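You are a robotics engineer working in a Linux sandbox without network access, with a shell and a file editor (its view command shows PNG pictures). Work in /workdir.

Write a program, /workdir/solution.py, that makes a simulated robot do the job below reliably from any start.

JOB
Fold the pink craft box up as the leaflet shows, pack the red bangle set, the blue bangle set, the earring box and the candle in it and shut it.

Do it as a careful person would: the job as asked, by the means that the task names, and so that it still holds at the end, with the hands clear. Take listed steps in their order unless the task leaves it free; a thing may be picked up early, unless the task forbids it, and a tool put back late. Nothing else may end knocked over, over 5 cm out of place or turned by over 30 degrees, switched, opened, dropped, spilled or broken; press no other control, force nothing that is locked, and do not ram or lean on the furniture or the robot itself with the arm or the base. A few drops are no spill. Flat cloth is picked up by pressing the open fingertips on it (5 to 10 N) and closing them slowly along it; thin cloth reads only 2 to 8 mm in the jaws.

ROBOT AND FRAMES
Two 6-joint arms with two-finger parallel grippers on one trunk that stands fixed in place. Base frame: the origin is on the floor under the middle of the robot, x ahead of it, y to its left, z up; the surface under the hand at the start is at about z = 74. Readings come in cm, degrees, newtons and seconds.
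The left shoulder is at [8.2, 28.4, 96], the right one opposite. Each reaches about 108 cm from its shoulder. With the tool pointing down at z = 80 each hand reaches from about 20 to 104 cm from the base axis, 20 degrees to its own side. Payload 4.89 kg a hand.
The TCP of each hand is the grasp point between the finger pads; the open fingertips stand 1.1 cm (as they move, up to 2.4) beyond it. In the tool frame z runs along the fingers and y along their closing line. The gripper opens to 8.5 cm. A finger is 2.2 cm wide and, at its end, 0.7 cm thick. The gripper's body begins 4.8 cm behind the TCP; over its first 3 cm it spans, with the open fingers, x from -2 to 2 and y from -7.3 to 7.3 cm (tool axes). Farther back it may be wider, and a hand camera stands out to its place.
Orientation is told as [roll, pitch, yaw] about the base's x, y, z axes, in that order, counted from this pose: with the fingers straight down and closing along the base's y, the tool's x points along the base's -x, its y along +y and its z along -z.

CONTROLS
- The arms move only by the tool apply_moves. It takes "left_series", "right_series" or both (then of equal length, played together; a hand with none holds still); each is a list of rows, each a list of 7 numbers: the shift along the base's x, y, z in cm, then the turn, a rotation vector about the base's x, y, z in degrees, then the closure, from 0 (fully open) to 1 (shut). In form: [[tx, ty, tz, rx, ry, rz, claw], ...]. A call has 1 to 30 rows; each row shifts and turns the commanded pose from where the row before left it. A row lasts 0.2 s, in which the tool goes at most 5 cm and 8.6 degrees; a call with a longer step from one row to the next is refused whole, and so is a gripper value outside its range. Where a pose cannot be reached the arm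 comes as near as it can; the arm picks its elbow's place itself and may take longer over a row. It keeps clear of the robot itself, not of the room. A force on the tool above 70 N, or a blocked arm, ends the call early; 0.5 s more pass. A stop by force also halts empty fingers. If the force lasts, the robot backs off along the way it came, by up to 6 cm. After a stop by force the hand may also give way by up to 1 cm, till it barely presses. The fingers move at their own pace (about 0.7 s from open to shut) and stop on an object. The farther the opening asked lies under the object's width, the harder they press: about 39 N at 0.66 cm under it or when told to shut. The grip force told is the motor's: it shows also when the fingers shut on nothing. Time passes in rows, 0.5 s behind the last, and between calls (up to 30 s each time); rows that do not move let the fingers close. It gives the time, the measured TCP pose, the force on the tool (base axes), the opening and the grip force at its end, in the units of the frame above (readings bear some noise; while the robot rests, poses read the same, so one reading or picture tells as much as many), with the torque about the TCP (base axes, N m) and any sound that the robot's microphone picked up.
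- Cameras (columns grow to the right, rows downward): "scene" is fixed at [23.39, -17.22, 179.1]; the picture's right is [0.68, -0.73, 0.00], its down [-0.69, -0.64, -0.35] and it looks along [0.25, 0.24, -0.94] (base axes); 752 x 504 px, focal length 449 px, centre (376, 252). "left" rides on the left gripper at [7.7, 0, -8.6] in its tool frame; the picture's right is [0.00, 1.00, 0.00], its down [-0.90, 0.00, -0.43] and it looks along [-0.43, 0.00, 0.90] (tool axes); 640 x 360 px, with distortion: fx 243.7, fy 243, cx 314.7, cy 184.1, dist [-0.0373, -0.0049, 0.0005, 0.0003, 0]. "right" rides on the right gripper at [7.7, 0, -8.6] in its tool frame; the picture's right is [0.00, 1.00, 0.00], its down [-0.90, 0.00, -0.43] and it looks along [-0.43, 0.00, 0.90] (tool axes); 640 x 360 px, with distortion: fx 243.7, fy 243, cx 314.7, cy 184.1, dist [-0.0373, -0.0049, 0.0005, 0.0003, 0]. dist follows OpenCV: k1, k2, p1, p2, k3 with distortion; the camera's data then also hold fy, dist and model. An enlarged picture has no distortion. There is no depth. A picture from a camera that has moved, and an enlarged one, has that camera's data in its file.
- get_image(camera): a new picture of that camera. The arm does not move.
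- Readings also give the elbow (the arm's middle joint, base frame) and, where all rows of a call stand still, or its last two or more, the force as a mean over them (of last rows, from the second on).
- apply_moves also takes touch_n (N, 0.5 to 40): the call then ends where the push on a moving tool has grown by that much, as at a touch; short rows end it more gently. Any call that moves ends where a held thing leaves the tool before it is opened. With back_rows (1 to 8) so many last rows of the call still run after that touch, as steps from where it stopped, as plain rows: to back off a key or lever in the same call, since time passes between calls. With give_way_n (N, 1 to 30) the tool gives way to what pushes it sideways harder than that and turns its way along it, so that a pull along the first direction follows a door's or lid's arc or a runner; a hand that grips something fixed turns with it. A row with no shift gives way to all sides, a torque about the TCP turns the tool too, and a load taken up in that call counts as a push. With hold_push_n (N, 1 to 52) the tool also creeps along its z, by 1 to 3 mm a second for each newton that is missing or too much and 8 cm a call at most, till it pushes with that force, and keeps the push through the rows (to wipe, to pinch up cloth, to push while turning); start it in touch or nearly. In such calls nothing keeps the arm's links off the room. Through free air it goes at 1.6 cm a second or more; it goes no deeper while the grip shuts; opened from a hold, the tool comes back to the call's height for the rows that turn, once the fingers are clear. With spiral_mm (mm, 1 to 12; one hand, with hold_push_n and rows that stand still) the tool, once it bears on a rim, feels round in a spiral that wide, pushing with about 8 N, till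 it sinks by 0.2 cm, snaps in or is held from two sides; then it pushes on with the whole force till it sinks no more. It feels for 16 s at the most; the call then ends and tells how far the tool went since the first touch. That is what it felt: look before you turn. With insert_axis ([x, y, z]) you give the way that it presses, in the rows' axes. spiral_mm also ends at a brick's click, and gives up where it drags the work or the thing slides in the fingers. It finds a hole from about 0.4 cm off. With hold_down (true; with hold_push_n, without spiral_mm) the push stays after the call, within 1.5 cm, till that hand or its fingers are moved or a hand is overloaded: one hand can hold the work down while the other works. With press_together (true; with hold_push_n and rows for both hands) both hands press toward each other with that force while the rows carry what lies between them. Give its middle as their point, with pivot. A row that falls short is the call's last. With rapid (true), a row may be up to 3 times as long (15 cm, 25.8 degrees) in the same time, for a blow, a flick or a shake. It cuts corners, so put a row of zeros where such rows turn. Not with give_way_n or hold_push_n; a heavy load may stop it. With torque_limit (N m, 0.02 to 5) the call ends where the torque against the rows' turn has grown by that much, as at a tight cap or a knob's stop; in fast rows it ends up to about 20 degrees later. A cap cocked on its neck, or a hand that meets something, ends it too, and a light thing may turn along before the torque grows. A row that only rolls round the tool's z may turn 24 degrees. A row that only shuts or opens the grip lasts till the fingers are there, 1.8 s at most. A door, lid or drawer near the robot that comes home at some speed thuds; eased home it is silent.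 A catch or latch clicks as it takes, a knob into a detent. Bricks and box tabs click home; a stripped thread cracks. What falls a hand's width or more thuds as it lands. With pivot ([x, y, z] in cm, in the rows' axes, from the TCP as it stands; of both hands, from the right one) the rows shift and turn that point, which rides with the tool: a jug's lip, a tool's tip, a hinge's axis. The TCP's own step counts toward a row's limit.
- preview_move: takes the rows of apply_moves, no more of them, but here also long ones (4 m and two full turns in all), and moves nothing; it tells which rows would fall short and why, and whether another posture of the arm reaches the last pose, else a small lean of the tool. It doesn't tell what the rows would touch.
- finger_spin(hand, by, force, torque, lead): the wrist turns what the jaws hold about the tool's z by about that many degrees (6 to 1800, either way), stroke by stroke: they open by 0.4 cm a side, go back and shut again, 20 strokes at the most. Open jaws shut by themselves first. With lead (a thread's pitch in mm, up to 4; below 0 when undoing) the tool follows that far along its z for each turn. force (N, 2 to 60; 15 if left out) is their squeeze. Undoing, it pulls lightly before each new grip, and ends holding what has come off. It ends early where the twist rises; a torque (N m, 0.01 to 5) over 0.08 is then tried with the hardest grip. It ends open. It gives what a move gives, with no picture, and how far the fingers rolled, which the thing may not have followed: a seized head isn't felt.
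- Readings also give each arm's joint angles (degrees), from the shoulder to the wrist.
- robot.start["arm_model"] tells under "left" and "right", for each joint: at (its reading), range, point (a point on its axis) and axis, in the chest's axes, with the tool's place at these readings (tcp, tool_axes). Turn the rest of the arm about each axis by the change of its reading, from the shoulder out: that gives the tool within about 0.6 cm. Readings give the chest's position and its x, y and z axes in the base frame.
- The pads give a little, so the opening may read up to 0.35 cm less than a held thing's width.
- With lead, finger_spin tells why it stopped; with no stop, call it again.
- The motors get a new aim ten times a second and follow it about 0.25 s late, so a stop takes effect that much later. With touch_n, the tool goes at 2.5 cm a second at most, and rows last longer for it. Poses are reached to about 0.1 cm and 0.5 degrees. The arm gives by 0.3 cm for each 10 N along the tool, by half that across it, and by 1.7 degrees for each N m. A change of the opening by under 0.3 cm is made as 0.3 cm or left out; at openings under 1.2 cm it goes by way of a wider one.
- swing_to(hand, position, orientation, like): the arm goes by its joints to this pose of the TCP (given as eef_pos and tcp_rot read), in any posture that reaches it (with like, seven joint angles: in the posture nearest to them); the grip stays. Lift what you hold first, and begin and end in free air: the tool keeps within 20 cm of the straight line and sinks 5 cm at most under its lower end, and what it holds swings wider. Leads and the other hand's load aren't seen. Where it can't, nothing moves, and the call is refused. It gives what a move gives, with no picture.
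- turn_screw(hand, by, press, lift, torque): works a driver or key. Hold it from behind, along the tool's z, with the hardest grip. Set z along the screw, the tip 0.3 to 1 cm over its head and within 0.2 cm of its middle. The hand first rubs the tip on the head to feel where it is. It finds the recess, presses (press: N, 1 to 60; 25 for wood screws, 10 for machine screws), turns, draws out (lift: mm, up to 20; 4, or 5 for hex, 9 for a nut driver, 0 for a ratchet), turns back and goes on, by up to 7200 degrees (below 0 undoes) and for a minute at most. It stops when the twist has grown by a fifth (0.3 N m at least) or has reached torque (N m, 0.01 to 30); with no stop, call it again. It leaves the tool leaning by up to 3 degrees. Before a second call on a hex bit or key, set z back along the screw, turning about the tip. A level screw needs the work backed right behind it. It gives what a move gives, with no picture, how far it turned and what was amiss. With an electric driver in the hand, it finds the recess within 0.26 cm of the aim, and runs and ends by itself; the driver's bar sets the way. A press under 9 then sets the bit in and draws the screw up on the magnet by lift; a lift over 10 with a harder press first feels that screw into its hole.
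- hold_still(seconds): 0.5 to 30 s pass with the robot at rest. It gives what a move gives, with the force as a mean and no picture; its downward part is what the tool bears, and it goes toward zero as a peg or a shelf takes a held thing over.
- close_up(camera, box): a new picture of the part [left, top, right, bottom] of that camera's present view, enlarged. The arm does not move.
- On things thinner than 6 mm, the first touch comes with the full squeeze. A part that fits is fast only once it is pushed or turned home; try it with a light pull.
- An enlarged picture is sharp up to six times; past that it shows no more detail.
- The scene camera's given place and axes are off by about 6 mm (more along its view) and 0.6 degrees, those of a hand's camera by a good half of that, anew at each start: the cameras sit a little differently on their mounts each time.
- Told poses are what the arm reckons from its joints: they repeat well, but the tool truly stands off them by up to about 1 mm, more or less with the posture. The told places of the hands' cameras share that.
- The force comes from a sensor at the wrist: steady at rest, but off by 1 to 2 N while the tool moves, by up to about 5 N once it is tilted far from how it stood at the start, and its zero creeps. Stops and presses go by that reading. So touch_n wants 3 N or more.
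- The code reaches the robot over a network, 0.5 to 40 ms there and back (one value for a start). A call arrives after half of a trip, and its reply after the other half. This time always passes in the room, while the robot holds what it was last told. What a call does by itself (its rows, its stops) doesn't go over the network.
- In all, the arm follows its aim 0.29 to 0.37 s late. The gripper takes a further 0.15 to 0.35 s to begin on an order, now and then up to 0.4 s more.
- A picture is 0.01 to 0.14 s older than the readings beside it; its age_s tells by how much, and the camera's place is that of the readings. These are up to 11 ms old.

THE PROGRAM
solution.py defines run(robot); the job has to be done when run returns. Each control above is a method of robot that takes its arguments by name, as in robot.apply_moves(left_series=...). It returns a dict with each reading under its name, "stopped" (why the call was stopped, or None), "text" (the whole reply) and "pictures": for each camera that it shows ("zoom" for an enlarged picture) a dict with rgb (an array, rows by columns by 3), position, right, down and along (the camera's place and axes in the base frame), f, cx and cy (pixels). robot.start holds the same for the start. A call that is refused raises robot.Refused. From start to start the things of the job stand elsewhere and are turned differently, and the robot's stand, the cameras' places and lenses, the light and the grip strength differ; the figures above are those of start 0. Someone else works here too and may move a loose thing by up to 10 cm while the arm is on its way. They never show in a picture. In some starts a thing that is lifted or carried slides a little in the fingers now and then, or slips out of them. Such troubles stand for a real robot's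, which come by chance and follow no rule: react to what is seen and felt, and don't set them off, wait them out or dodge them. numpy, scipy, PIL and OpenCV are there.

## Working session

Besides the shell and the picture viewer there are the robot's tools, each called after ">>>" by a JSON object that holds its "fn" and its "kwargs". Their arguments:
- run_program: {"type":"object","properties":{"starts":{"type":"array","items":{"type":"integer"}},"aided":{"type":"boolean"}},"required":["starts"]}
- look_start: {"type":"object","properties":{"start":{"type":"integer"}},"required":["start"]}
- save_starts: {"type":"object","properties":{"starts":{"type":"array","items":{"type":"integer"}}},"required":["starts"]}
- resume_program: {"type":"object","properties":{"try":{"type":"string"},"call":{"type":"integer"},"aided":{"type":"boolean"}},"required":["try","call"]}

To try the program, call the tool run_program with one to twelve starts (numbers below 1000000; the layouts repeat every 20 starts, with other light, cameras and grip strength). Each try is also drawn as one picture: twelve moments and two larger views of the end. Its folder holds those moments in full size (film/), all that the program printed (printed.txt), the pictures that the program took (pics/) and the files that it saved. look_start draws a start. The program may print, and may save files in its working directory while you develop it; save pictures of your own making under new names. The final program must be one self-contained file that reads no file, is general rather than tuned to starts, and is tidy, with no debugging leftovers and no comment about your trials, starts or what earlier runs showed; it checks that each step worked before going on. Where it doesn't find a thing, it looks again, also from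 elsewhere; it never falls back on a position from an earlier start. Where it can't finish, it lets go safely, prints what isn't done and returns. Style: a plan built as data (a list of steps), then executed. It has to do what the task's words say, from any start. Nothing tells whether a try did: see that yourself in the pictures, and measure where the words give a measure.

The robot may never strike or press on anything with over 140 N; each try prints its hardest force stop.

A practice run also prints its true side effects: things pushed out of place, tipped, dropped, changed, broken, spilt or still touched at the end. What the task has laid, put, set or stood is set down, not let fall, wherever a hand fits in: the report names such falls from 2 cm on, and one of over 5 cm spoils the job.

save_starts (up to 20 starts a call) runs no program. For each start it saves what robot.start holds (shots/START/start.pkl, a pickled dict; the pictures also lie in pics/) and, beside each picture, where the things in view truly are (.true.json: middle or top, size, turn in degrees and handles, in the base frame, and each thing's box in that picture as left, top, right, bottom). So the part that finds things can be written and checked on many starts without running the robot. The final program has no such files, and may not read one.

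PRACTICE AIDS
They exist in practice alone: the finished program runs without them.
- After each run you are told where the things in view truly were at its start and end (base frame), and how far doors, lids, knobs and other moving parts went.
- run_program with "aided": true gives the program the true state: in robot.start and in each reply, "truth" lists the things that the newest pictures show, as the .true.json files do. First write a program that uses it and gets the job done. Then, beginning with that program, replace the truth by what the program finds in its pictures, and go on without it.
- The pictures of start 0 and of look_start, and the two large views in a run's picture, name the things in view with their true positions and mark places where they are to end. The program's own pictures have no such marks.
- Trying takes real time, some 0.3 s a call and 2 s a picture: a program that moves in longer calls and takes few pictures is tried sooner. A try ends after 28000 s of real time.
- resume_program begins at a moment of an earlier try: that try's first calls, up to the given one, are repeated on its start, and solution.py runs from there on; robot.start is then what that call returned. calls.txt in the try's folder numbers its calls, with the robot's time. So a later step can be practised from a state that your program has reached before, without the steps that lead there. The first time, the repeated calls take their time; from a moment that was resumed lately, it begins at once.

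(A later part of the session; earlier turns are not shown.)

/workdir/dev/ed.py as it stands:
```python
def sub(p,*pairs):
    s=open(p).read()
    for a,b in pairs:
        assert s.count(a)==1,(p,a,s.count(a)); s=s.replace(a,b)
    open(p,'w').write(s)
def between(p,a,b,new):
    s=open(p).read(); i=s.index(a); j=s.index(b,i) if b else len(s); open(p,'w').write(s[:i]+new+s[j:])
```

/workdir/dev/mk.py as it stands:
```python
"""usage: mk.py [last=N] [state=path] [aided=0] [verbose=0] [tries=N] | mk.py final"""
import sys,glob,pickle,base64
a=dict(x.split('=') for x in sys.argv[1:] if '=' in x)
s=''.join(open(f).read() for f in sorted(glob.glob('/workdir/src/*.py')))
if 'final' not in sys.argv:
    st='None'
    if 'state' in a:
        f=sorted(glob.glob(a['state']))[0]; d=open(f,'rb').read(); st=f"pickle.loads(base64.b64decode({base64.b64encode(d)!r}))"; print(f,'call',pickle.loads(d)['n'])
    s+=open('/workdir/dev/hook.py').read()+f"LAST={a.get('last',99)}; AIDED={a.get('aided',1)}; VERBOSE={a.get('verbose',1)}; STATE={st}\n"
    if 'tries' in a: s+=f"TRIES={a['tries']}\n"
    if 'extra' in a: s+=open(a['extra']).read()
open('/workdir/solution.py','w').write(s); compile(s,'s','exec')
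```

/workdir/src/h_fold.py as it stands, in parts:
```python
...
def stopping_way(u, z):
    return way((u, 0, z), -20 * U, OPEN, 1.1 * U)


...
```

```bash
cd /workdir && cat src/h_fold.py
```

```text
# ----------------------------------------------------------------------------- folding
# One hand pins the card to the table. The other pries a panel up by its cut edge with the
# rubber of one finger, then folds it over with shut fingers. A crease springs back by about
# half, so each is folded far beyond the angle it is to keep.

ALONG_V, ALONG_U = (0, 180), (90, -90)
HOVER = 6.5
FRONT_CREASE, BACK_CREASE = vec(-7.17, 0, CARD / 2), vec(7.17, 0, CARD / 2)
ROLL_CREASE, INNER_LENGTH = vec(-12, 0, CARD / 2), 4.65
FRONT_WALL_AT, LID_LENGTH = -6.85, 13.29


def pin_options(spots, leans=(20, 30), bearings=steps(0, 315, 45)):
    """Shut fingers over any of the spots, leaning towards any of the bearings."""
    paths, costs = [], []
    for (rank, spot), lean, towards in product(enumerate(spots), leans, bearings):
        low = way((*spot, CARD + 0.35 + 1.2 * sin(lean)), lean * vec(cos(towards), sin(towards)))
        paths.append([raised(low, HOVER - 1), low])
        costs.append(0.4 * rank + lean / 30 + abs(sin(2 * towards)) / 3)
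    return options(paths, ALONG_V + ALONG_U, costs)


def pin(hand, push, give=1.5):
    """Hold the card down at the hand's chosen spot, where it may give by so much."""
    hand.go(hand.path[:2], 1.2)
    lowest = hand.tip()[2] - give
    for _ in range(3):
        hand.shift(0 * Z, still=5, hold_push_n=push, hold_down=True, insert_axis=[0, 0, -1])
        if hand.force()[2] > 0.75 * push or hand.tip()[2] < lowest:
            break
    if hand.force()[2] < 0.5 * push or hand.tip()[2] < lowest:
        raise Trouble("the card is not held down")


def pry_way(hinge, out, radius, angle):
    return way(arc(hinge, out, radius, angle), 4.5 * out, 6, 3 * out)


def pry_ways(hinge, out, length, top):
    low = pry_way(hinge * (1, 1, 0), out, length + 0.8, 0)
    return [raised(low, HOVER), low] + [pry_way(hinge, out, length, a) for a in steps(0, top, 30)]


def pry(hand, hinge, out, length, top):
    """Press the outer finger on the panel's edge and swing it up by `top`, unless it is up already."""
    hover, low = pry_ways(hinge, out, length, top)[:2]
    hand.go([hover, raised(low, 0.6)])
    free = hand.force()
    touched = hand.go([raised(low, -0.5)], 0.15, touch_n=3)
    hinge = vec(*hinge[:2], hand.tip(3 * out)[2] - 0.03)
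    if not touched or hinge[2] > 0.28:
        raise Trouble("the finger does not get down beside the card")
    radius = length - 0.5
    for _ in range(4):
        hand.go([pry_way(hinge, out, radius, 0)], 0.4, still=1)
        push = (hand.force() - free) @ out
        if push > 11:
            break
        radius -= (13 - push) / 20
    else:
        hand.go([low, hover], 1.0)
        return
    crept = (hand.tip(3 * out) - hinge) @ out - length
    hand.job.nudge_box(crept * out)
    hand.go([pry_way(hinge, out, radius - crept, a) for a in steps(5, top, 5)]
            + [pry_way(hinge, out, length + 1.2, top - 10)], 0.6)


def fold_ways(hinge, out, length, top, lean):
    """Shut fingers come under a pried panel and fold it to `top`."""
    points = [arc(hinge, out, length + 1.5, 0) + 3.5 * Z, arc(hinge, out, length + 0.6, 0) + 0.35 * Z]
    for angle in steps(15, top, 7.5):
        point = arc(hinge, out, length, angle, 0.15) - 1.1 * min(1, angle / 30) * Z
        points.append(point if angle < 90 else arc(hinge, out, length - 1.1, angle, 0.15))
    return [way(np.maximum(point, (-99, -99, 0.4)), lean * out, 0, -0.7 * out) for point in points]


def fold(hand, hinge, out, length, top, lean):
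    ways = fold_ways(hinge, out, length, top, lean)
    hand.go(ways[:1], still=2)
    hand.go(ways[1:], 0.8, still=3)
    back = [arc(hinge, out, length - 1.1, a, 0.15) for a in steps(top, top / 2, 12)]
    back += [arc(hinge, out, length - 1.1, top / 2, 1.5)]
    ways = [way(point, lean * out, 0, -0.7 * out) for point in back]
    hand.go(ways + [raised(ways[-1], 5)], 1.5)


def clear_spot(job, hinges, out, length):
    """Of these points on a crease, the first at whose edge the gifts leave room for a finger."""
    poses = job.box.poses([pry_ways(hinge, out, length, 0)[1] for hinge in hinges])
    poses[:, 5] += 90 * abs(out[0])
    return hinges[np.minimum(room(hand_balls(poses), job.gift_balls()), 1.0).argmax()]


def crease(job, name, top, rests, shifts, pins, push):
    """Fold a flat panel so that it rests within the angles `rests`."""
    panel = PANELS[name]
    out, across = panel.out, abs(np.cross(panel.out, Z))
    hinge = clear_spot(job, [panel.hinge + shift * across for shift in shifts], out, panel.length)
    spots = [(hinge - depth * out)[:2] for depth in pins]
    leans = (15, 8)
    paths = [pry_ways(hinge, out, panel.length, 60) + fold_ways(hinge, out, panel.length, top, lean)[::2] for lean in leans]
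    worker, holder = job.take_places(options(paths, ALONG_U if out[0] else ALONG_V, (0, 0.5)), pin_options(spots),
                                     states=[{name: 90}, {name: 135}, {name: top}])
    lean = leans[worker.choice % len(leans)]
    pin(holder, push)
    if job.box.angles[name] < 40:
        pry(worker, hinge, out, panel.length, 60)
        job.box.angles[name] = 28.0
    fold(worker, hinge, out, panel.length, top, lean)
    job.box.angles[name] = top * 0.54
    holder.rise(HOVER + 2)
    angle = job.look(name)[0]
    if not rests[0] <= angle <= rests[1]:
        raise Trouble(f"the {name} rests at {angle:.0f} degrees")


def fold_side(job, side):
    crease(job, side + " side", 145, (62, 100), (0, 2, -2, 3.5, -3.5), (11, 9.5, 12.5), 32)


def fold_wing(job, side):
    lay_lid_down(job)
    crease(job, side + " wing", 175, (86, 110), (1.2, 0, 2.4, 3.4, -0.6), (10.7, 9.2, 12), 38)


def fold_flap(job):
    lay_lid_down(job)
    crease(job, "flap", 112, (42, 75), (0, 2, -2), (11.4, 9.5, 15), 34)


def ear_ways(end, side, wall, top, lean):
    """Shut fingers swing an ear in; `end` is -1 at the front and 1 at the back."""
    up, inward = vec(0, side * cos(wall), sin(wall)), vec(0, -side * sin(wall), cos(wall))
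    hinge = vec(end * 6.85, side * 8.15, CARD / 2) + 1.3 * up

    def at(angle, away=0.0):
        along, behind = cos(angle) * end * U + sin(angle) * inward, sin(angle) * end * U - cos(angle) * inward
        thickness = 1.1 * abs(sin(angle)) + 0.75 * abs(cos(angle))
        return way(hinge + 4.3 * along + (0.15 + thickness + away) * behind, lean * side * V)

    beside = at(-8, 1 + 3 * sin(90 - wall - lean))
    back = [at(angle) for angle in steps(top, 70, 15)]
    return ([raised(beside, 6), beside] + [at(angle) for angle in steps(0, top, 10)] + 4 * [at(top)]
            + back + [raised(back[-1], 5.5)])


def fold_ears(job, side):
    """Fold a side's ears in; that drags the side outwards, so it is pushed upright again."""
    s, wall = SIDE[side], side + " side"
    ears = {f"{side} front ear": (-1, 160), f"{side} back ear": (1, 168)}
    upright = [way((0, s * v, z), 15 * s * V) for v, z in ((12, 8), (12, 3.2), (8.85, 3.2), (11.5, 3.2), (11.5, 8))]
    leans = (90 - job.box.angles[wall]) * vec(1, 0.5, 0)
    paths = [[w for end, top in ears.values() for w in ear_ways(end, s, job.box.angles[wall], top, lean)[::4]]
             + upright[:3] for lean in leans]
    worker, holder = job.take_places(options(paths, ALONG_V, (0, 0.7, 1.4)), pin_options([(0, -s * 3), (0, -s * 4.5)]),
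                                     states=[dict.fromkeys(ears, angle) for angle in (90, 130)])
    pin(holder, 34)
    for name, (end, top) in ears.items():
        if job.box.angles[name] < 76:
            ways = ear_ways(end, s, job.box.angles[wall], top, leans[worker.choice % len(leans)])
            worker.go(ways[:1], 3)
            worker.go(ways[1:], 1.5)
            job.box.angles[name] = top * 0.51
    worker.go(upright[:2], 3)
    worker.go(upright[2:], 1.0)
    holder.rise(HOVER + 2)
    if min(job.look(*ears)) < 72 or job.box.angles[wall] < 60:
        raise Trouble(f"the {side} ears do not stand square")


def move_box(job, distance, tip=0.0):
    """Take the box by a side wall, slide it along u and rock it till its floor stands at `tip`."""
    first = job.box.angles["floor"]

    def on_wall(side, share):
        out, wall, floor = SIDE[side] * V, job.box.angles[side + " side"], first + (tip - first) * share
        point = arc(PANELS[side + " side"].hinge - BACK_CREASE, out, 2.5, wall) @ turn(floor * V).T
        return way(point + BACK_CREASE + share * distance * U, (90 - wall) * out + (floor - (first + tip) / 2) * U, 2.6)

    paths = [[drawn_back(on_wall(side, 0), 5.5), on_wall(side, 0), raised(on_wall(side, 1), abs(tip - first) / 7)]
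             for side in HANDS]
    hand, = job.take_places(options(paths, ALONG_V))
    side = HANDS[hand.choice % len(HANDS)]
    hand.go(hand.path[:2])
    if hand.grip(0) < 0.12:
        raise Trouble("the side is not between the fingers")
    hand.go([np.r_[on_wall(side, share)[:6], 0] for share in steps(0, 1, 0.125)], 0.8, still=1)
    job.nudge_box(distance * U)
    job.box.angles["floor"] = tip
    hand.grip(2.6)
    hand.go([drawn_back(on_wall(side, 1), 5.5)])
    if abs(job.look("floor")[0] - tip) > 10:
        raise Trouble("the box does not rest as it should")


def free_front(job):
    """Slide the blank back where the robot's beam leaves no room at its front edge."""
    def beam_room(distance):
        poses = job.box.poses([pry_way(vec(ROLL_CREASE[0] + distance, v, 0), -U, INNER_LENGTH + 1.2, 0) for v in (2, -2)])
        return job.clearances("left", poses + 90 * np.eye(7)[5], NOTHING)[:, 1].min()

    if beam_room(0) < 0.3:
        move_box(job, next((d for d in steps(0.5, 12, 0.5) if beam_room(d) > 0.7), 12))
    if beam_room(0) < 0:
        raise Trouble("the front edge is too near the robot")


def free_back(job):
    """Draw the box forward, so that the hands have room between its flap and the leaflet."""
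    def missing():
        reach = (job.box.place(EDGE_POINTS)[:, :2] @ job.fence[:, :2].T).max(0)
        return 4 - ((job.fence[:, 2] - reach) / (job.fence[:, :2] @ job.box.axes[:2, 0])).min()

    if missing() > 0.7:
        move_box(job, -min(missing(), 10))
    if missing() > 1.2:
        raise Trouble("the box did not slide forward")


def front_pins():
    return pin_options([(3, 0), (4.5, 0), (3, 2), (3, -2), (6, 0)], (22, 30, 38), steps(-90, 90, 30))


def raise_front(job):
    """Pry the inner wall up, take it and raise the front wall with it."""
    hinge = clear_spot(job, [ROLL_CREASE + shift * V for shift in (0, 1.4, -1.4)], -U, INNER_LENGTH)
    aside = hinge[1] * V
    taking = [way(vec(-17.6, hinge[1], z), -4.5 * U, 6, -3 * U) for z in (3.5, 0.45)]
    for angle in steps(15, 87, 6):
        gap = np.interp(angle, (40, 87), (6, 1.6))
        point = arc(hinge, -U, INNER_LENGTH, angle, 0.15) - np.interp(angle, (55, 87), (1.6, 2.1)) * Z
        taking.append(way(np.maximum(point, (-99, -99, 0.45)), -np.interp(angle, (60, 87), (4.5, 0)) * U, gap, -gap / 2 * U))
    taking.append(np.r_[way(vec(-12.1, 0, 2.7) + aside)[:6], 1.6])
    carrying = []
    for angle in steps(0, 90, 6):
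        inner, link = np.interp(angle, (60, 90), (90, 110)), np.interp(angle, (0, 60, 90), (65, 92, 115))
        crest = arc(arc(FRONT_CREASE + aside, -U, 4.55, angle), -U, 0.63, link)
        carrying.append(way(arc(crest, -U, 2.1, inner), (inner - 90) * U))
    works = options([pry_ways(hinge, -U, INNER_LENGTH, 60) + taking[::4] + carrying[::3]], ALONG_U)
    worker, holder = job.take_places(works, front_pins())
    pin(holder, 34)
    pry(worker, hinge, -U, INNER_LENGTH, 78)
    worker.go(taking, 1.5)
    if worker.grip(0) < 0.12:
        raise Trouble("the inner wall is not between the fingers")
    worker.go(carrying + carrying[:7:-2])
    worker.grip(3.8)
    worker.rise(5)
    job.box.angles.update({"front wall": 42.0, "wall top": 8.0, "inner wall": 26.0})
    holder.rise(HOVER + 2)
    if job.look("front wall")[0] < 28:
        raise Trouble("the front wall does not stand up")


def rolling_ways(v, slant, rim):
    """The far finger pushes the inner wall over and down while the near one backs the front wall.

    Returns the ways for rolling, closing in and squeezing, at `v` and leaning that way by `slant`;
    `rim` is where the inner wall's edge stands.
    """
    before = min(rim[0] - 1.2, -12)
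    keys = vec((before, 11, -15, 5.2), (before, np.clip(rim[2] - 1.2, 4.5, 6.7), -20, 5.2), (-11, 6.7, -24, 5.2),
               (-8, 6.8, -32, 5.2), (-4.2, 6.7, -32, 5.2), (-3.7, 6, -28, 4), (-3.6, 5.2, -22, 3.9), (-3.7, 4, -12, 3.8))
    rolling = [way((u, v, z), (lean, slant), gap, (gap + PAD) / 2 * U) for u, z, lean, gap in keys]
    closing = [way((-7.32 - 2.6 * max(sin(lean), 0), v, z), (lean, slant), gap, -gap / 2 * U)
               for z, lean, gap in ((2.6, -8, 3.2), (2, -4, 2.4), (2.1, 3, 2.3), (2.1, 8, 2.2))]
    squeezing = [np.r_[way((u, v, z), (lean, slant))[:6], 0.3]
                 for u, z, lean in ((-7.03, 2.1, 8), (FRONT_WALL_AT, 2, 0))]
    return rolling, closing, squeezing


def press_tabs(job, worker, presser, squeezing):
    """The pinch keeps the tabs over their slots and drags them down while the presser bears on the wall."""
    def clicked():
        return job.rig.heard.count("click") > 1

    for _ in range(3):
        pin(presser, 46)
        for _ in range(4):
            if not clicked():
                worker.shift(-0.4 * Z, 0.2, still=2)
        worker.grip(1.5)
        presser.rise(3)
        if clicked():
            return True
        worker.go([np.r_[squeezing[:6], 1.5], squeezing], still=5)
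    return False


def lock_front(job):
    """Roll the inner wall down over the front ears and press till its tabs click into their slots.

    The second hand first holds the sides upright by the back ears, then presses on the wall.
    """
    axes, shift = job.box.frames()["inner wall"]
    rim = job.box.from_base(axes @ vec(-16.7, 0, 0) + shift)
    places = vec((3, 10), (-3, -10), (4, 0), (-4, 0))
    works = options([np.vstack(rolling_ways(*place, rim)) for place in places], ALONG_U, (0, 0, 1, 1))
    leans = vec(8, 16, 24)
    holds = options([[way((6.9, 0, z), lean * U, OPEN) for z in (9.5, 4.7)] for lean in leans], ALONG_V, leans / 16)
    slants = [(s * v, lean * vec(cos(towards), s * sin(towards)), lean / 25 + cos(towards))
              for s, v, lean, towards in product((1, -1), (4.5, 6), (18, 25, 32), (90, 60, 30))]
    presses = options([[way((-6.6, v, z), lean) for z in (8, 5.8)] for v, lean, _ in slants],
                      ALONG_U + ALONG_V, [cost for _, _, cost in slants])
    worker, helper = job.take_places(works, holds, later=presses, both_touch=True)
    rolling, closing, squeezing = rolling_ways(*places[worker.choice % len(places)], rim)
    pin(helper, 18, give=3)
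    if rim[2] > 2:
        worker.go(rolling[:2])
        worker.go(rolling[2:5], 1.0, still=1)
        worker.go(rolling[5:], 0.35)
    else:
        worker.go([raised(closing[0], 8), raised(closing[0], 3)])
    job.box.angles.update({"front wall": 90.0, "wall top": 70.0, "inner wall": 110.0})
    worker.go(closing, 0.3, still=2)
    worker.go(squeezing[:1], 0.3, still=5)
    worker.go(np.linspace(*squeezing, 5), still=2)
    if job.rig.measured(worker.name)[6] > 1.5:
        raise Trouble("the inner wall does not come down")
    helper.rise(HOVER + 1)
    helper = job.join(helper.name, presses)
    clicked = press_tabs(job, worker, helper, squeezing[1])
    helper.rise(4)
    worker.grip(2.5)
    worker.rise(8)
    square = dict.fromkeys(["front wall", "wall top", "inner wall", *carried_by("left side")[:2],
                            *carried_by("right side")[:2]], 90.0)
    job.box.angles.update(square)
    if job.look("front wall")[0] < 80 or not clicked:
        raise Trouble("the tabs did not click home")
    job.locked = square


def lid_frame(back, lid):
    """The lid's crease, the way the lid points and its outer normal."""
    along, normal = arc(0, U, 1, back + lid), arc(0, U, 0, back + lid, 1)
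    return arc(BACK_CREASE, U, 4.49, back), along, normal


def fold_back(job):
    """With the lid held down, roll the box onto its back wall. It springs half back and stays tipped."""
    def at(floor, away=0.0):
        return way(arc(BACK_CREASE, -U, 14.49 + away, floor, -2.15), np.interp(floor, (0, 90), (-5, -15)) * U, 6, -3 * U)

    first = job.box.angles["floor"]
    rolling = [at(floor, -0.55) for floor in steps(first, 92, 4)]
    returning = [at(floor, np.interp(floor, (40, 55, 90), (2, -0.2, -0.4))) for floor in steps(88, 40, 4)]
    works = options([[raised(at(first, 1), 5), at(first, 1)] + rolling[::3] + rolling[-1:]], ALONG_U)
    worker, holder = job.take_places(works, pin_options([(19, 0), (21, 0), (17, 0)], (20, 30, 38)),
                                     states=[{"floor": a, "back wall": a} for a in (45, 90)])
    pin(holder, 36)
    worker.go([raised(at(first, 1), 5), at(first, 1)])
    worker.go(rolling[:1], 0.3, still=1)
    worker.go(rolling[1:], 1.0, still=3)
    worker.go(returning + [raised(returning[-1], 4)], 1.5)
    job.box.angles.update({"floor": 42.0, "back wall": 42.0})
    holder.rise(HOVER + 2)
    job.look("floor")
    if job.box.angles["back wall"] < 32:
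        raise Trouble("the back wall does not stay up")


def lay_lid_down(job):
    if job.box.angles["back wall"] - job.box.angles["floor"] > 12:
        move_box(job, 0, job.box.angles["back wall"])


def set_upright(job):
    if job.box.angles["floor"] > 10:
        move_box(job, 0)
    job.locked["floor"] = 0.0


def pushing_way(back, lid, reach, lean, away=0.0):
    """The back of the shut fingers on the lid, `reach` from its crease; on its far edge while it slopes."""
    crease_at, along, normal = lid_frame(back, lid)
    point = crease_at + reach * along + (0.15 + away) * normal
    if back + lid < 85:
        point = crease_at + LID_LENGTH * along + (0.55 + away) * U - 2.3 * vec(sin(lean), 0, cos(lean))
    return way(point, lean * U, 0, -0.7 * U)


def pushing_ways(*keys):
    return [pushing_way(*key) for a, b in zip(keys, keys[1:]) for key in np.linspace(a, b, 7)[1:]]


def stopping_way(u, z):
    return way((u, 0, z), -20 * U, OPEN, 1.1 * U)


def tucking_way(lid, flap):
    crease_at, along, _ = lid_frame(90, lid)
    return stopping_way(*arc(crease_at + LID_LENGTH * along, U, 2, 90 + lid + flap, 0.15)[::2])


def shut_lid(job):
    """One hand swings the lid over, pushing low down so that the back wall stands before the wings go in.

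    The other hand stops the box and tucks the flap in.
    """
    first, upright = (min(job.box.angles["back wall"], 36), 0, 11, 15), (72, 22, 10.5, 30)
    behind = pushing_way(*first, 1.5)
    raising = [raised(behind, 7), behind] + pushing_ways(first, upright)
    swinging = pushing_ways(upright, (78, 18, 2.2, 32), (88, 40, 2.2, 28), (88, 55, 3.5, 28), (88, 70, 5.5, 28))
    closing = pushing_ways((88, 82.5, 5.5, 19.5), (88, 88, 5.5, 15), (88, 94, 5.5, 12))
    stopping = [stopping_way(-8.5, 9), stopping_way(-8.3, 3.6), stopping_way(-7.45, 3.6)]
    pusher, stopper = job.take_places(options([raising + swinging[::3] + closing[5::6]], ALONG_U),
                                      options([stopping + [tucking_way(70, 102)]], [0]), both_touch=True, card=NOTHING)
    stopper.go(stopping, 1.5)
    job.box.angles["lid"] = 35.0
    try:
        pusher.go(raising, 1.5)
        if pusher.go(swinging, 0.5, touch_n=32):
            raise Trouble("the wings catch on the box")
        stopper.go([stopping_way(-8.6, 5), stopping_way(-8.3, 8.3)] + [tucking_way(67, a) for a in (65, 80, 90, 102)], 0.6)
        lids = (70, 73, 76, 78.5)
        job.rig.play({stopper.name: stopper.poses([tucking_way(lid, 102) for lid in lids]),
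                      pusher.name: pusher.poses([pushing_way(88, lid + 4, 5.5, 98 - lid) for lid in lids])}, 0.4)
        stopper.go([stopping_way(-9, 5.6)] + stopping[1:], 0.6)
        pusher.go(closing, 0.3, still=2)
        job.box.angles.update({"back wall": 88.0, "lid": 93.0, "flap": 87.0})
    finally:
        pusher.go([pushing_way(88, 70, 5.5, 20), pushing_way(80, 35, 9, 25)] + raising[:0:-2] + raising[:1], 2.5)
    stopper.shift(-1.2 * U)
    stopper.rise(10)
    job.look("lid")
    if job.box.angles["back wall"] + job.box.angles["lid"] < 176:
        raise Trouble("the lid does not stay shut")
```

```bash
cd /workdir && cat src/i_pack.py dev/hook.py dev/fk.sh dev/fake.py dev/sum.sh
```

```text
# ----------------------------------------------------------------------------- finding and packing

GRIP_HEIGHT, CARRY_HEIGHT = 0.25, 6.0
HELD = 3.0


def find_box(job):
    """Find the flat blank, and set the hand cameras right by looking at it from several sides."""
    rig = job.rig
    views = [rig.view(camera, picture) for camera, picture in rig.robot.start["pictures"].items()]
    if len(job.fence):
        views = job.views((*HANDS, "scene"))
    rough = fit_box(search(Box(48, 0, 0, TABLE_GUESS), views, 24, 60), views, mounts=dict(rig.mounts))[0]
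    job.box = Box(rough.x, rough.y, rough.heading, TABLE_GUESS)
    job.set_fence()
    wide, close = [], []
    for hand in HANDS:
        job.fly(hand, PARK[hand], make_way=False)
        wide += job.views([hand])
    wide += job.views(["scene"])
    for hand, s in SIDE.items():
        for at, lean, yaw in (((5, 8 * s, 20), 25 * s, 90 * s), ((-1, 0, 10), 0, 0), ((5, -2 * s, 12), 0, -90 * s)):
            choices = options([[way(at, lean * V, OPEN)]], [yaw, 0.7 * yaw])
            (_, pose, k), = job.choose(choices, hands=[hand])
            job.fly(hand, pose)
            close += job.views([hand])
            if yaw == 0 and hand == "left":
                feel_table(job, Hand(job, hand, choices.paths[k], k))
        if hand == "left":
            job.park(hand)
    job.box, shares, _ = fit_box(job.box, close, mounts=rig.mounts)
    if shares.min() < 0.6:
        raise Trouble("the views of the blank do not agree")
    for view in wide:
        view.set_mount(rig.mounts[view.camera])
        view.balance_on_table(job.box)
    for name, kind in KINDS.items():
        gift, agreement = find_gift(kind, wide[:2] + close, job.box, job.box.to_base(5 * U)[:2], 45)
        if agreement > 0.45:
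            job.gifts[name] = gift
    job.set_fence()


def feel_table(job, hand):
    hand.go([way((-1, 0, 1.5), gap=OPEN)], 3)
    if not hand.go([way((-1, 0, -1), gap=OPEN)], 0.2, touch_n=3):
        raise Trouble("the table is not felt")
    job.box.table += hand.tip()[2] - CARD
    hand.rise(8)


def is_inside(job, gift):
    return (abs(job.box.from_base(vec(*gift.at, 0))[:2]) < (6, 7.5)).all()


def is_packed(job, gift):
    return norm(job.box.from_base(vec(*gift.at, 0))[:2] - gift.kind.spot) < 0.8


def sight(job, name, views, near, reach):
    """The gift as these views show it, on the table or in the box, or None."""
    for height, needed in ((0, 0.45), (CARD, 0.35)):
        gift, agreement = find_gift(KINDS[name], views, job.box, near, reach, height)
        if agreement > needed and is_inside(job, gift) == (height > 0):
            return gift
    return None


def hunt(job, name):
    """Look for a gift from one place after another."""
    places = [(0, 0)] + [(u, s * v) for u, v in ((2, 20), (18, 22), (-14, 16), (4, 34)) for s in (1, -1)]
    if name in job.gifts:
        was = job.box.from_base(vec(*job.gifts[name].at, 0))[:2]
        places.sort(key=lambda place: norm(was - place))
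    for u, v in places:
        try:
            plan = job.choose(options([[way((u, v, 19), gap=OPEN)]], steps(-90, 90, 45)))
        except Trouble:
            continue
        job.arrive(plan)
        gift = sight(job, name, job.views([plan[0][0]]), job.box.to_base(5 * U)[:2], 48)
        if gift:
            return gift
    raise Trouble(f"the {name} is nowhere to be seen")


def grip_options(job, gift, shunned):
    """Down over the gift, the fingers across its length; the yaws `shunned` have failed before."""
    grip = way(job.box.from_base(vec(*gift.at, gift.foot + GRIP_HEIGHT)), gap=gift.kind.length)
    gap = gift.kind.length + (0.9 if is_inside(job, gift) else 2.2)
    yaws = steps(-165, 180, 15) if gift.round else gift.yaw - job.box.heading + vec(90, -90)
    paths = [[raised(np.r_[grip[:5], yaw, gap], height) for height in (HOVER, 0)] for yaw in wrap(yaws)]
    costs = [sum(4 * cos(path[0][5] - yaw) ** 8 for yaw in shunned) + abs(path[0][5]) / 200 for path in paths]
    return options(paths, [0], costs)


def pick(job, name, shunned):
    """Take a gift; looks again from right above it, in case it has been moved."""
    gift = job.gifts.get(name) or hunt(job, name)
    for _ in range(5):
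        job.gifts.pop(name, None)
        choices = grip_options(job, gift, shunned)
        plan = job.choose(choices, gripping=True)
        job.gifts[name] = gift
        job.arrive(plan)
        (hand, _, k), = plan
        seen = sight(job, name, job.views([hand]), gift.at, 14)
        settled = seen and norm(seen.at - gift.at) < 1 and (gift.round or abs(sin(seen.yaw - gift.yaw)) < 0.2)
        job.gifts[name] = gift = seen or hunt(job, name)
        if settled:
            break
    else:
        raise Trouble(f"the {name} does not stay in one place")
    paths = grip_options(job, gift, ()).paths
    hand = Hand(job, hand, paths[abs(wrap(paths[:, 0, 5] - choices.paths[k, 0, 5])).argmin()], k)
    hand.go([hand.path[0], raised(hand.path[1], 1.8)])
    if hand.go(hand.path[1:], 0.5, touch_n=4):
        shunned.append(hand.yaw)
        raise Trouble(f"something is in the way of the fingers at the {name}")
    if abs(hand.grip(0) - gift.kind.length) > 0.6:
        raise Trouble(f"the fingers missed the {name}")
    job.rig.carrier, job.taken_from = hand.name, job.rig.pose[hand.name]
    del job.gifts[name]
    hand.rise(CARRY_HEIGHT + job.box.table - gift.foot)


def slippage(job, hand, kind):
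    """How far the gift has slid in the fingers, in the box's axes."""
    middle = job.rig.measured(hand.name)
    if middle[6] < HELD:
        raise Trouble("it slipped out of the fingers")
    gift, agreement = find_gift(kind, job.views([hand.name]), job.box, middle[:2], 6, hand.tip()[2] - GRIP_HEIGHT)
    slid = (job.box.from_base(vec(*gift.at, 0)) - job.box.from_base(middle[:3]))[0] if agreement > 0.35 else 0
    return slid * U * (0.2 < abs(slid) < 2.5)


def pack(job, name, shunned):
    """Set a gift down on its spot in the box."""
    kind = KINDS[name]
    if not job.rig.carrier:
        pick(job, name, shunned)

    def at(u, height):
        return np.r_[way((u, kind.spot[1], height + GRIP_HEIGHT), gap=kind.length)[:6], 0]

    wide_of = kind.spot[0] * 1.15
    path = vec(at(wide_of, CARRY_HEIGHT), at(wide_of, CARD + 0.8), at(kind.spot[0], CARD + 0.6), at(kind.spot[0], -0.4))
    hand, = job.take_places(options([path[:1]], ALONG_V), hands=[job.rig.carrier])
    path[:, :3] -= slippage(job, hand, kind)
    hand.go(path[:1])
    touched = hand.go(path[1:], 0.4, touch_n=3.5)
    if not touched or hand.tip()[2] > CARD + GRIP_HEIGHT + 1.5:
        raise Trouble("it does not come down on the floor of the box")
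    job.rig.carrier = None
    hand.grip(kind.length + 0.6)
    hand.rise(HOVER)
    job.gifts[name] = (sight(job, name, job.views([hand.name]), job.box.to_base((*kind.spot, 0))[:2], 12)
                       or hunt(job, name))
    if not is_packed(job, job.gifts[name]):
        raise Trouble("it does not lie in its place")


def confirm(job, name, shunned):
    """Pack a gift anew unless it still lies in its place."""
    if not job.rig.carrier:
        job.gifts[name] = hunt(job, name)
    if job.rig.carrier or not is_packed(job, job.gifts[name]):
        pack(job, name, shunned)




# ---- development hook
import pickle,time,base64,traceback,zlib
np.set_printoptions(precision=2,suppress=True,linewidth=200)
PIV={'right side':(0,-8.15),'left side':(0,8.15),'front wall':(-7.17,0),'back wall':(7.17,0),'lid':(11.66,0),'lid flap':(24.95,0),'left lid wing':(18.3,7.7),'right lid wing':(18.3,-7.7)}
LOG=[]; LOOKS=[]; T0=time.time()
def short(n): return ''.join(w[0] for w in n.split()) if ' ' in n else n
def log(*a):
    LOG.append(f"[{CNT.n} {CNT.clock:.0f}s] "+' '.join(str(x) for x in a)); open('log.txt','w').write('\n'.join(LOG)+'\n')
class Counter:
    def __init__(s,r,n): s.r=r; s.n=n; s.start=r.start; s.Refused=r.Refused; s.clock=r.start.get('clock',0); s.truth=None
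    def __getattr__(s,k):
        f=getattr(s.r,k)
        def g(**kw):
            s.n+=1; r=f(**kw); s.clock=r.get('clock',s.clock); s.truth=r.get('truth')
            if r.get('stopped') and 'as was asked' not in r['stopped']: log('STOP',r['stopped'][:110])
            for l in r['text'].splitlines():
                if 'heard' in l or 'short' in l: log('TEXT',l[:200])
            if k=='apply_moves' and VERBOSE:
                for h in HANDS:
                    if h+'_series' in kw: log('   mv',h[0],len(kw[h+'_series']),JOB.box.from_base(vec(*r[h+'_eef_pos'])),'F',vec(*r[h+'_force'])@JOB.box.axes,'w',r[h+'_gripper_width'],r[h+'_finger_force'])
            return r
        return g
def truth(job,at=(4,0,2),rad=20):
    if not AIDED: return None,{}
    v=SCENE; uv=v.project(job.box.to_base(at)); r=rad*v.focal[0]/norm(job.box.to_base(at)-v.eye); W,H=v.size
    CNT.close_up(camera='scene',box=[int(x) for x in(max(0,uv[0]-r*W/H),max(0,uv[1]-r),min(W,uv[0]+r*W/H),min(H,uv[1]+r))])
    T=SEEN+(CNT.truth or []); A=[];P=[];ang={}
    for t in T:
        n=t['name'][15:]
        if t['name'].startswith('pink craft') and 'now' in t: ang[n.replace('lid flap','flap').replace('lid wing','wing')]=t['now']
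        if n in PIV and t['pivot'][2]<74.35: A.append(PIV[n]);P.append(t['pivot'][:2])
        if t['name']=='pink craft box': A.append((0,0));P.append(t['centre'][:2])
    if len(set(A))<2: return None,ang
    A=np.array(A);P=np.array(P);_,k=np.unique(A,axis=0,return_index=True);A=A[k];P=P[k];a=A-A.mean(0);p=P-P.mean(0)
    y=np.degrees(np.arctan2((a[:,0]*p[:,1]-a[:,1]*p[:,0]).sum(),(a*p).sum()));R=turn(y*Z)[:2,:2]
    return vec(*(P.mean(0)-R@A.mean(0)),y),ang
SEEN=[]; VIEWS=[]
_view=Rig.view
def view(self,camera,picture=None):
    v=_view(self,camera,picture); v.call=CNT.n
    if picture is None: SEEN.extend(CNT.truth or []); VIEWS.append((camera,CNT.n,v.balls))
    return v
Rig.view=view
_look=Job.look
def look(self,*creases):
    SEEN.clear(); VIEWS.clear(); before=dict(vars(self.box)); before['angles']=dict(before['angles']); t=time.time()
    try: return _look(self,*creases)
    finally:
        tp,ang=truth(self); b=self.box
        LOOKS.append(dict(views=list(VIEWS),before=before,creases=creases,pose=tp,angles=ang,mounts=dict(self.rig.mounts))); pickle.dump(LOOKS,open('looks.pkl','wb'))
        e='' if tp is None else np.r_[b.from_base(vec(*tp[:2],0))[:2],tp[2]-b.heading]
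        log(' look',[short(c) for c in creases],vec(b.x,b.y,b.heading),'err',e,' '.join(f"{short(n)}={a:.0f}"+(f"/{ang[n]:.0f}" if n in ang else '') for n,a in b.angles.items() if abs(a)>.5 or abs(ang.get(n,0))>3))
Job.look=look
_choose=Job.choose
def choose(self,works,helps=None,**kw):
    t=time.process_time(); plan=_choose(self,works,helps,**kw)
    log(' plan',*[f"{h[0]} {c.paths[k,0]}" for (h,_,k),c in zip(plan,(works,helps))],f'{time.process_time()-t:.1f}s'); return plan
Job.choose=choose
_find=find_gift
def find_gift(kind,views,box,near,reach,in_box=0.):
    g,a=_find(kind,views,box,near,reach,in_box); name=[n for n,k in KINDS.items() if k==kind][0]
    c=[t for t in SEEN[::-1] if t['name'] in name and 'centre' in t]; e=''
    if g and c: t=min(c,key=lambda t:round(norm(g.at-t['centre'][:2])/3)); e=f"err {g.at-t['centre'][:2]} z {t['centre'][2]} tilt {t['tilt']} {'' if g.round else round((g.yaw-t['yaw']+90)%180-90,1)}"
    log(' gift',name,round(in_box,1),None if g is None else box.from_base(vec(*g.at,0))[:2],round(a,2),e,[v.call for v in views]); return g,a
def snapshot(job):
    return dict(box=vars(job.box),fence=job.fence,gifts={n:(*g.at,g.yaw,g.foot) for n,g in job.gifts.items()},mounts=job.rig.mounts,pose=job.rig.pose,n=CNT.n,locked=job.locked,heard=job.rig.heard,carrier=job.rig.carrier,taken=job.taken_from)
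_plan=make_plan
def make_plan():
    def wrapped(k,step):
        def action(job,*a):
            log('STEP',k,step.text,f'real {time.time()-T0:.0f}'); pickle.dump(dict(snapshot(job),step=k),open(f'state{k}_{CNT.n}.pkl','wb'))
            try: step.action(job,*a)
            except Trouble as e: log('TROUBLE',e); raise
            if k==0: log(' table',round(job.box.table,2),job.rig.mounts)
        return step._replace(action=action)
    return [wrapped(k,s) for k,s in enumerate(_plan())][(STATE or {}).get('step',0):LAST+1]
_Job=Job
def Job(robot):
    global JOB,SCENE
    JOB=job=_Job(robot)
    if STATE:
        job.box=Box(**STATE['box']); job.fence=STATE['fence']; job.rig.mounts=STATE['mounts']; job.rig.pose=STATE['pose']
        job.locked=STATE.get('locked',{}); job.rig.heard=STATE.get('heard',''); job.rig.carrier=STATE.get('carrier'); job.taken_from=STATE.get('taken')
        job.gifts={n:Gift(KINDS[n],*g) for n,g in STATE['gifts'].items()}
    if AIDED: SCENE=_view(job.rig,'scene',robot.start.get('pictures',{}).get('scene'))
    return job
_run=run
def run(robot):
    global CNT,AIDED
    CNT=Counter(robot,STATE['n'] if STATE else 0)
    try: _run(CNT)
    except Exception: log(traceback.format_exc()); print(traceback.format_exc()[-600:])
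    log('END',f'real {time.time()-T0:.0f}')
cd /workdir
export OMP_NUM_THREADS=1 OPENBLAS_NUM_THREADS=1
(python dev/fake.py q 0 1 2 3 4 5 6 7 8 9 > /tmp/f1.txt 2>&1 &) ; python dev/fake.py q 10 11 12 13 14 15 16 17 18 19 > /tmp/f2.txt 2>&1
while pgrep -f fake.py >/dev/null; do sleep 2; done
cat /tmp/f1.txt /tmp/f2.txt | grep -v total | grep -v 'make room.*PARK' | cut -c1-220
"""dry run of the planning with a fake robot: perfect box knowledge"""
import pickle,sys,time,json,glob
exec(''.join(open(f).read() for f in sorted(glob.glob('src/*.py'))))
np.set_printoptions(precision=1,suppress=True,linewidth=200)
def truths(i):
    T=[]
    for f in glob.glob(f'shots/{i}/pics/*.true.json'):
        d=json.load(open(f)); T+=d if isinstance(d,list) else d['things']
    return T
class Fake:
    class Refused(Exception): pass
    def __init__(s,i):
        s.start=pickle.load(open(f'shots/{i}/start.pkl','rb')); s.r={k:v for k,v in s.start.items() if k!='pictures'}; s.t=0; s.calls=0; s.minroom=99
    def apply_moves(s,**kw):
        r=s.r; r['stopped']=None; r['text']='heard: click, click'; s.calls+=1
        for h in HANDS:
            rows=kw.get(h+'_series')
            if not rows: continue
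            assert 1<=len(rows)<=30
            R=Rotation.from_euler('xyz',r[h+'_tcp_rot'],degrees=True); p=vec(*r[h+'_eef_pos'])
            for row in rows:
                assert norm(vec(*row[:3]))<=5 and norm(vec(*row[3:6]))<=8.6,row
                p=p+row[:3]; R=Rotation.from_rotvec(row[3:6],degrees=True)*R; n=len(rows)
                lim=74+(0.1 if 5<OPEN*(1-row[6])<7 and not JOB.rig.carrier else 1.0 if JOB.rig.carrier else .3)
                if 'touch_n' in kw and p[2]-tip_length(max(OPEN*(1-row[6]),5*bool(JOB.rig.carrier)))-.25*(5<OPEN*(1-row[6])<7)<lim: r['stopped']='as was asked'; break
            r[h+'_eef_pos']=p; r[h+'_tcp_rot']=R.as_euler('xyz',degrees=True); r[h+'_gripper_width']=max(OPEN*(1-row[6]),s.thick)
            r[h+'_force']=[0,0,kw.get('hold_push_n',0)]
        s.t+=.2*n+.5
        return dict(r)
    thick=.3
    def hold_still(s,seconds): return s.r
def look(self,*c): return [self.box.angles[n] for n in c]
Job.look=look
def pry(hand,hinge,out,length,top): hand.go(pry_ways(hinge,out,length,top)); hand.rig.robot.t+=8
def sight(job,name,views,near,reach):
    job.rig.robot.thick=KINDS[name].length if name in job.gifts else .3; return job.gifts.get(name) or Gift(KINDS[name],*near,job.box.heading+90,74.3)
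def slippage(*a): return 0*U
Job.views=lambda s,c=0:[]
_choose=Job.choose; _park=Job.park
def park(s,h,a=0): NOTE.append('PARK'+str(a)); _park(s,h,a)
Job.park=park
def choose(self,works,helps=None,**kw):
    t=time.process_time(); plan=_choose(self,works,helps,**kw)
    P=[self.box.poses(c.paths[k]) for (h,_,k),c in zip(plan,(works,helps))]
    cl=[self.clearances(h,p,self.box.balls(),not kw.get('gripping')).min(0) for (h,_,k),p in zip(plan,P) for p[:,5] in [p[:,5]-p[0,5]+_[5]]]
    ap=room(arm_balls(plan[0][0],P[0]),arm_balls(plan[1][0],P[1])).min() if helps else 99
    NOTE.append(' '.join(f"{h[0]} {c.paths[k,0,[0,1,3,4,5]]}" for (h,_,k),c in zip(plan,(works,helps)))+f' cl {np.min(cl,0).clip(-9,9)} ap {ap:.1f} {time.process_time()-t:.1f}s')
    TIGHT.append(min((np.min(cl,0)/COMFORT[:5]).min(),ap/3)); return plan
Job.choose=choose
_join=Job.join
def join(self,hand,c):
    h=_join(self,hand,c); p=self.rig.pose[hand][None]; ap=room(arm_balls(hand,p),self.rig.balls(OTHER[hand]))[0]; NOTE.append(f'JOIN {hand[0]} {c.paths[h.choice,0,[1,3,4,5]]} ap {ap:.1f}'); TIGHT.append(ap/3 if 'J' not in sys.argv[1] else 0); return h
Job.join=join
for i in [int(x) for x in sys.argv[2:]] or range(20):
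    rb=Fake(i); JOB=job=Job(rb); T=truths(i); b=[t for t in T if t['name']=='pink craft box'][0]; job.box=Box(*b['centre'][:2],b['yaw']+90,74.)
    for t in T:
        n=t['name']
        if n=='bangle set': n=('red ' if job.box.from_base(vec(*t['centre']))[1]>0 else 'blue ')+n
        if n in KINDS: job.gifts[n]=Gift(KINDS[n],*t['centre'][:2],t['yaw'],74)
    job.set_fence(); NOTE=[]; TIGHT=[]
    for h in HANDS: job.park(h)
    for k,st in enumerate(make_plan()):
        if k==0 or k>7 and 'J' in sys.argv[1]: continue
        NOTE=[]; TIGHT=[1]; t0=rb.t
        try: st.action(job,*st.arguments)
        except Trouble as e: print(i,'FAIL',st.text,e,NOTE); [let_go(job,h) for h in HANDS]; continue
        if sys.argv[1]=='v' or min(TIGHT)<.35 or 'PARK10' in NOTE: print(i,st.text,f'{rb.t-t0:.0f}s',*NOTE)
    print(i,'total',round(rb.t),rb.calls)
#!/bin/bash
# summary of the logs of run $1
for d in runs/$1_start*; do echo "== $d $(tail -1 $d/log.txt)"; grep -h "TROUBLE\|STOP\|TEXT\|Error" $d/log.txt | grep -v "heard: click, click$" | grep -v "${2:-left the tool}" | cut -c1-170; done
```

```bash
cd /workdir && python - <<'E'
exec(open('dev/ed.py').read())
sub('src/h_fold.py',("[stopping_way(-8.6, 5), stopping_way(-8.3, 8.3)]","[stopping_way(-9.6, 4.6), stopping_way(-9.4, 8.4)]"))
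E
ls runs/044_start6/state22*; python dev/mk.py state='runs/044_start6/state22_368*'; (bash dev/fk.sh > /tmp/fk.txt 2>&1 &)
```

```text
runs/044_start6/state22_368.pkl
runs/044_start6/state22_396.pkl
runs/044_start6/state22_368.pkl call 368
```

>>> {"fn": "resume_program", "kwargs": {"try": "044_start6", "call": 368, "aided": true}}

```text
start 6: the program ran to its end; ended at 647 s after 22 calls; force stops 0; side effects: none; picture: runs/047_start6/film.png
truly, at the start (base frame, cm): pink craft box middle [42.7, 1.1, 74.1], turned -58.0 degrees; bangle set middle [30.5, 17.1, 74.9], turned 176.0 degrees; pink craft box inside top [42.8, 1.2, 74.3], turned -58.0 degrees; bangle set middle [54.0, -20.2, 74.9], turned -69.0 degrees; earring box middle [32.8, 27.9, 74.9], turned -161.0 degrees; candle middle [39.4, -20.7, 74.9], turned -65.0 degrees; pearl coil middle [55.6, -33.4, 74.5], turned 170.0 degrees; pearl coil middle [49.0, -33.4, 74.5], turned 40.0 degrees; pink craft box right side middle [48.2, -7.8, 74.1], turned to 0.0 degrees (shut 90.0, open 0.0); pink craft box right front ear middle [39.9, -12.8, 74.1], turned to -0.0 degrees (shut 90.0, open 0.0); pearl coil middle [42.4, -33.4, 74.5], turned 110.0 degrees; pink craft box right back ear middle [56.1, -2.8, 74.1], turned to 0.0 degrees (shut 90.0, open 0.0); pearl coil middle [55.6, -40.0, 74.5], turned -80.0 degrees; pink craft box lid flap middle [65.5, 15.2, 74.1], turned to 0.0 degrees (shut 90.0, open 0.0); pearl coil middle [49.0, -40.0, 74.5], turned -150.0 degrees; pink craft box left lid wing middle [53.6, 18.9, 74.1], turned to 0.0 degrees (shut 90.0, open 0.0)
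truly, at the end (base frame, cm): pink craft box middle [39.9, -1.1, 74.1], turned -58.0 degrees; pearl coil middle [42.4, -33.4, 74.5], turned 110.0 degrees; pearl coil middle [35.8, -33.4, 74.5], turned -50.0 degrees; pearl coil middle [49.0, -33.4, 74.5], turned 40.0 degrees; pearl coil middle [42.4, -40.0, 74.5], turned 5.0 degrees; pearl coil middle [35.8, -40.0, 74.5], turned 80.0 degrees; pearl coil middle [49.0, -40.0, 74.5], turned -150.0 degrees; pearl coil middle [55.6, -33.4, 74.5], turned 170.0 degrees; pearl coil middle [55.6, -40.0, 74.5], turned -80.0 degrees; gluing board middle [46.8, -53.0, 75.5], turned -90.0 degrees; pink craft box right side middle [44.1, -8.1, 76.4], turned to 90.4 degrees (shut 90.0, open 0.0); pink craft box left back ear middle [42.7, 7.2, 76.4], turned to 91.0 degrees (shut 90.0, open 0.0); pink craft box left lid wing middle [36.3, 5.5, 76.9], turned to 97.7 degrees (shut 90.0, open 0.0); pink craft box left side middle [35.6, 5.8, 76.4], turned to 90.6 degrees (shut 90.0, open 0.0); pink craft box wall top middle [34.0, -4.7, 78.6], turned to 90.9 degrees (shut 90.0, open 0.0); pink craft box front wall middle [33.7, -4.9, 76.4], turned to 89.4 degrees (shut 90.0, open 0.0)
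truly, parts that move: pink craft box right side turns from 90 (shut) to 0 (open) degrees: 0 at the start, 0 to 90.5 on the way, 90.4 at the end; pink craft box right front ear turns from 90 (shut) to 0 (open) degrees: -0 at the start, -0 to -0 on the way, -0 at the end; pink craft box right back ear turns from 90 (shut) to 0 (open) degrees: 0 at the start, 0 to 108.9 on the way, 92.5 at the end; pink craft box lid flap turns from 90 (shut) to 0 (open) degrees: 0 at the start, 0 to 108.6 on the way, 86.3 at the end; pink craft box left lid wing turns from 90 (shut) to 0 (open) degrees: 0 at the start, 0 to 97.8 on the way, 97.7 at the end; pink craft box wall top turns from 90 (shut) to 0 (open) degrees: 91.7 at the start, 90.9 to 91.7 on the way, 90.9 at the end; pink craft box inner wall turns from 90 (shut) to 0 (open) degrees: 87.4 at the start, 87.4 to 88.2 on the way, 88.2 at the end; pink craft box front wall turns from 90 (shut) to 0 (open) degrees: 89.4 at the start, 89.4 to 90.5 on the way, 89.4 at the end
The box is folded, packed and shut.
```

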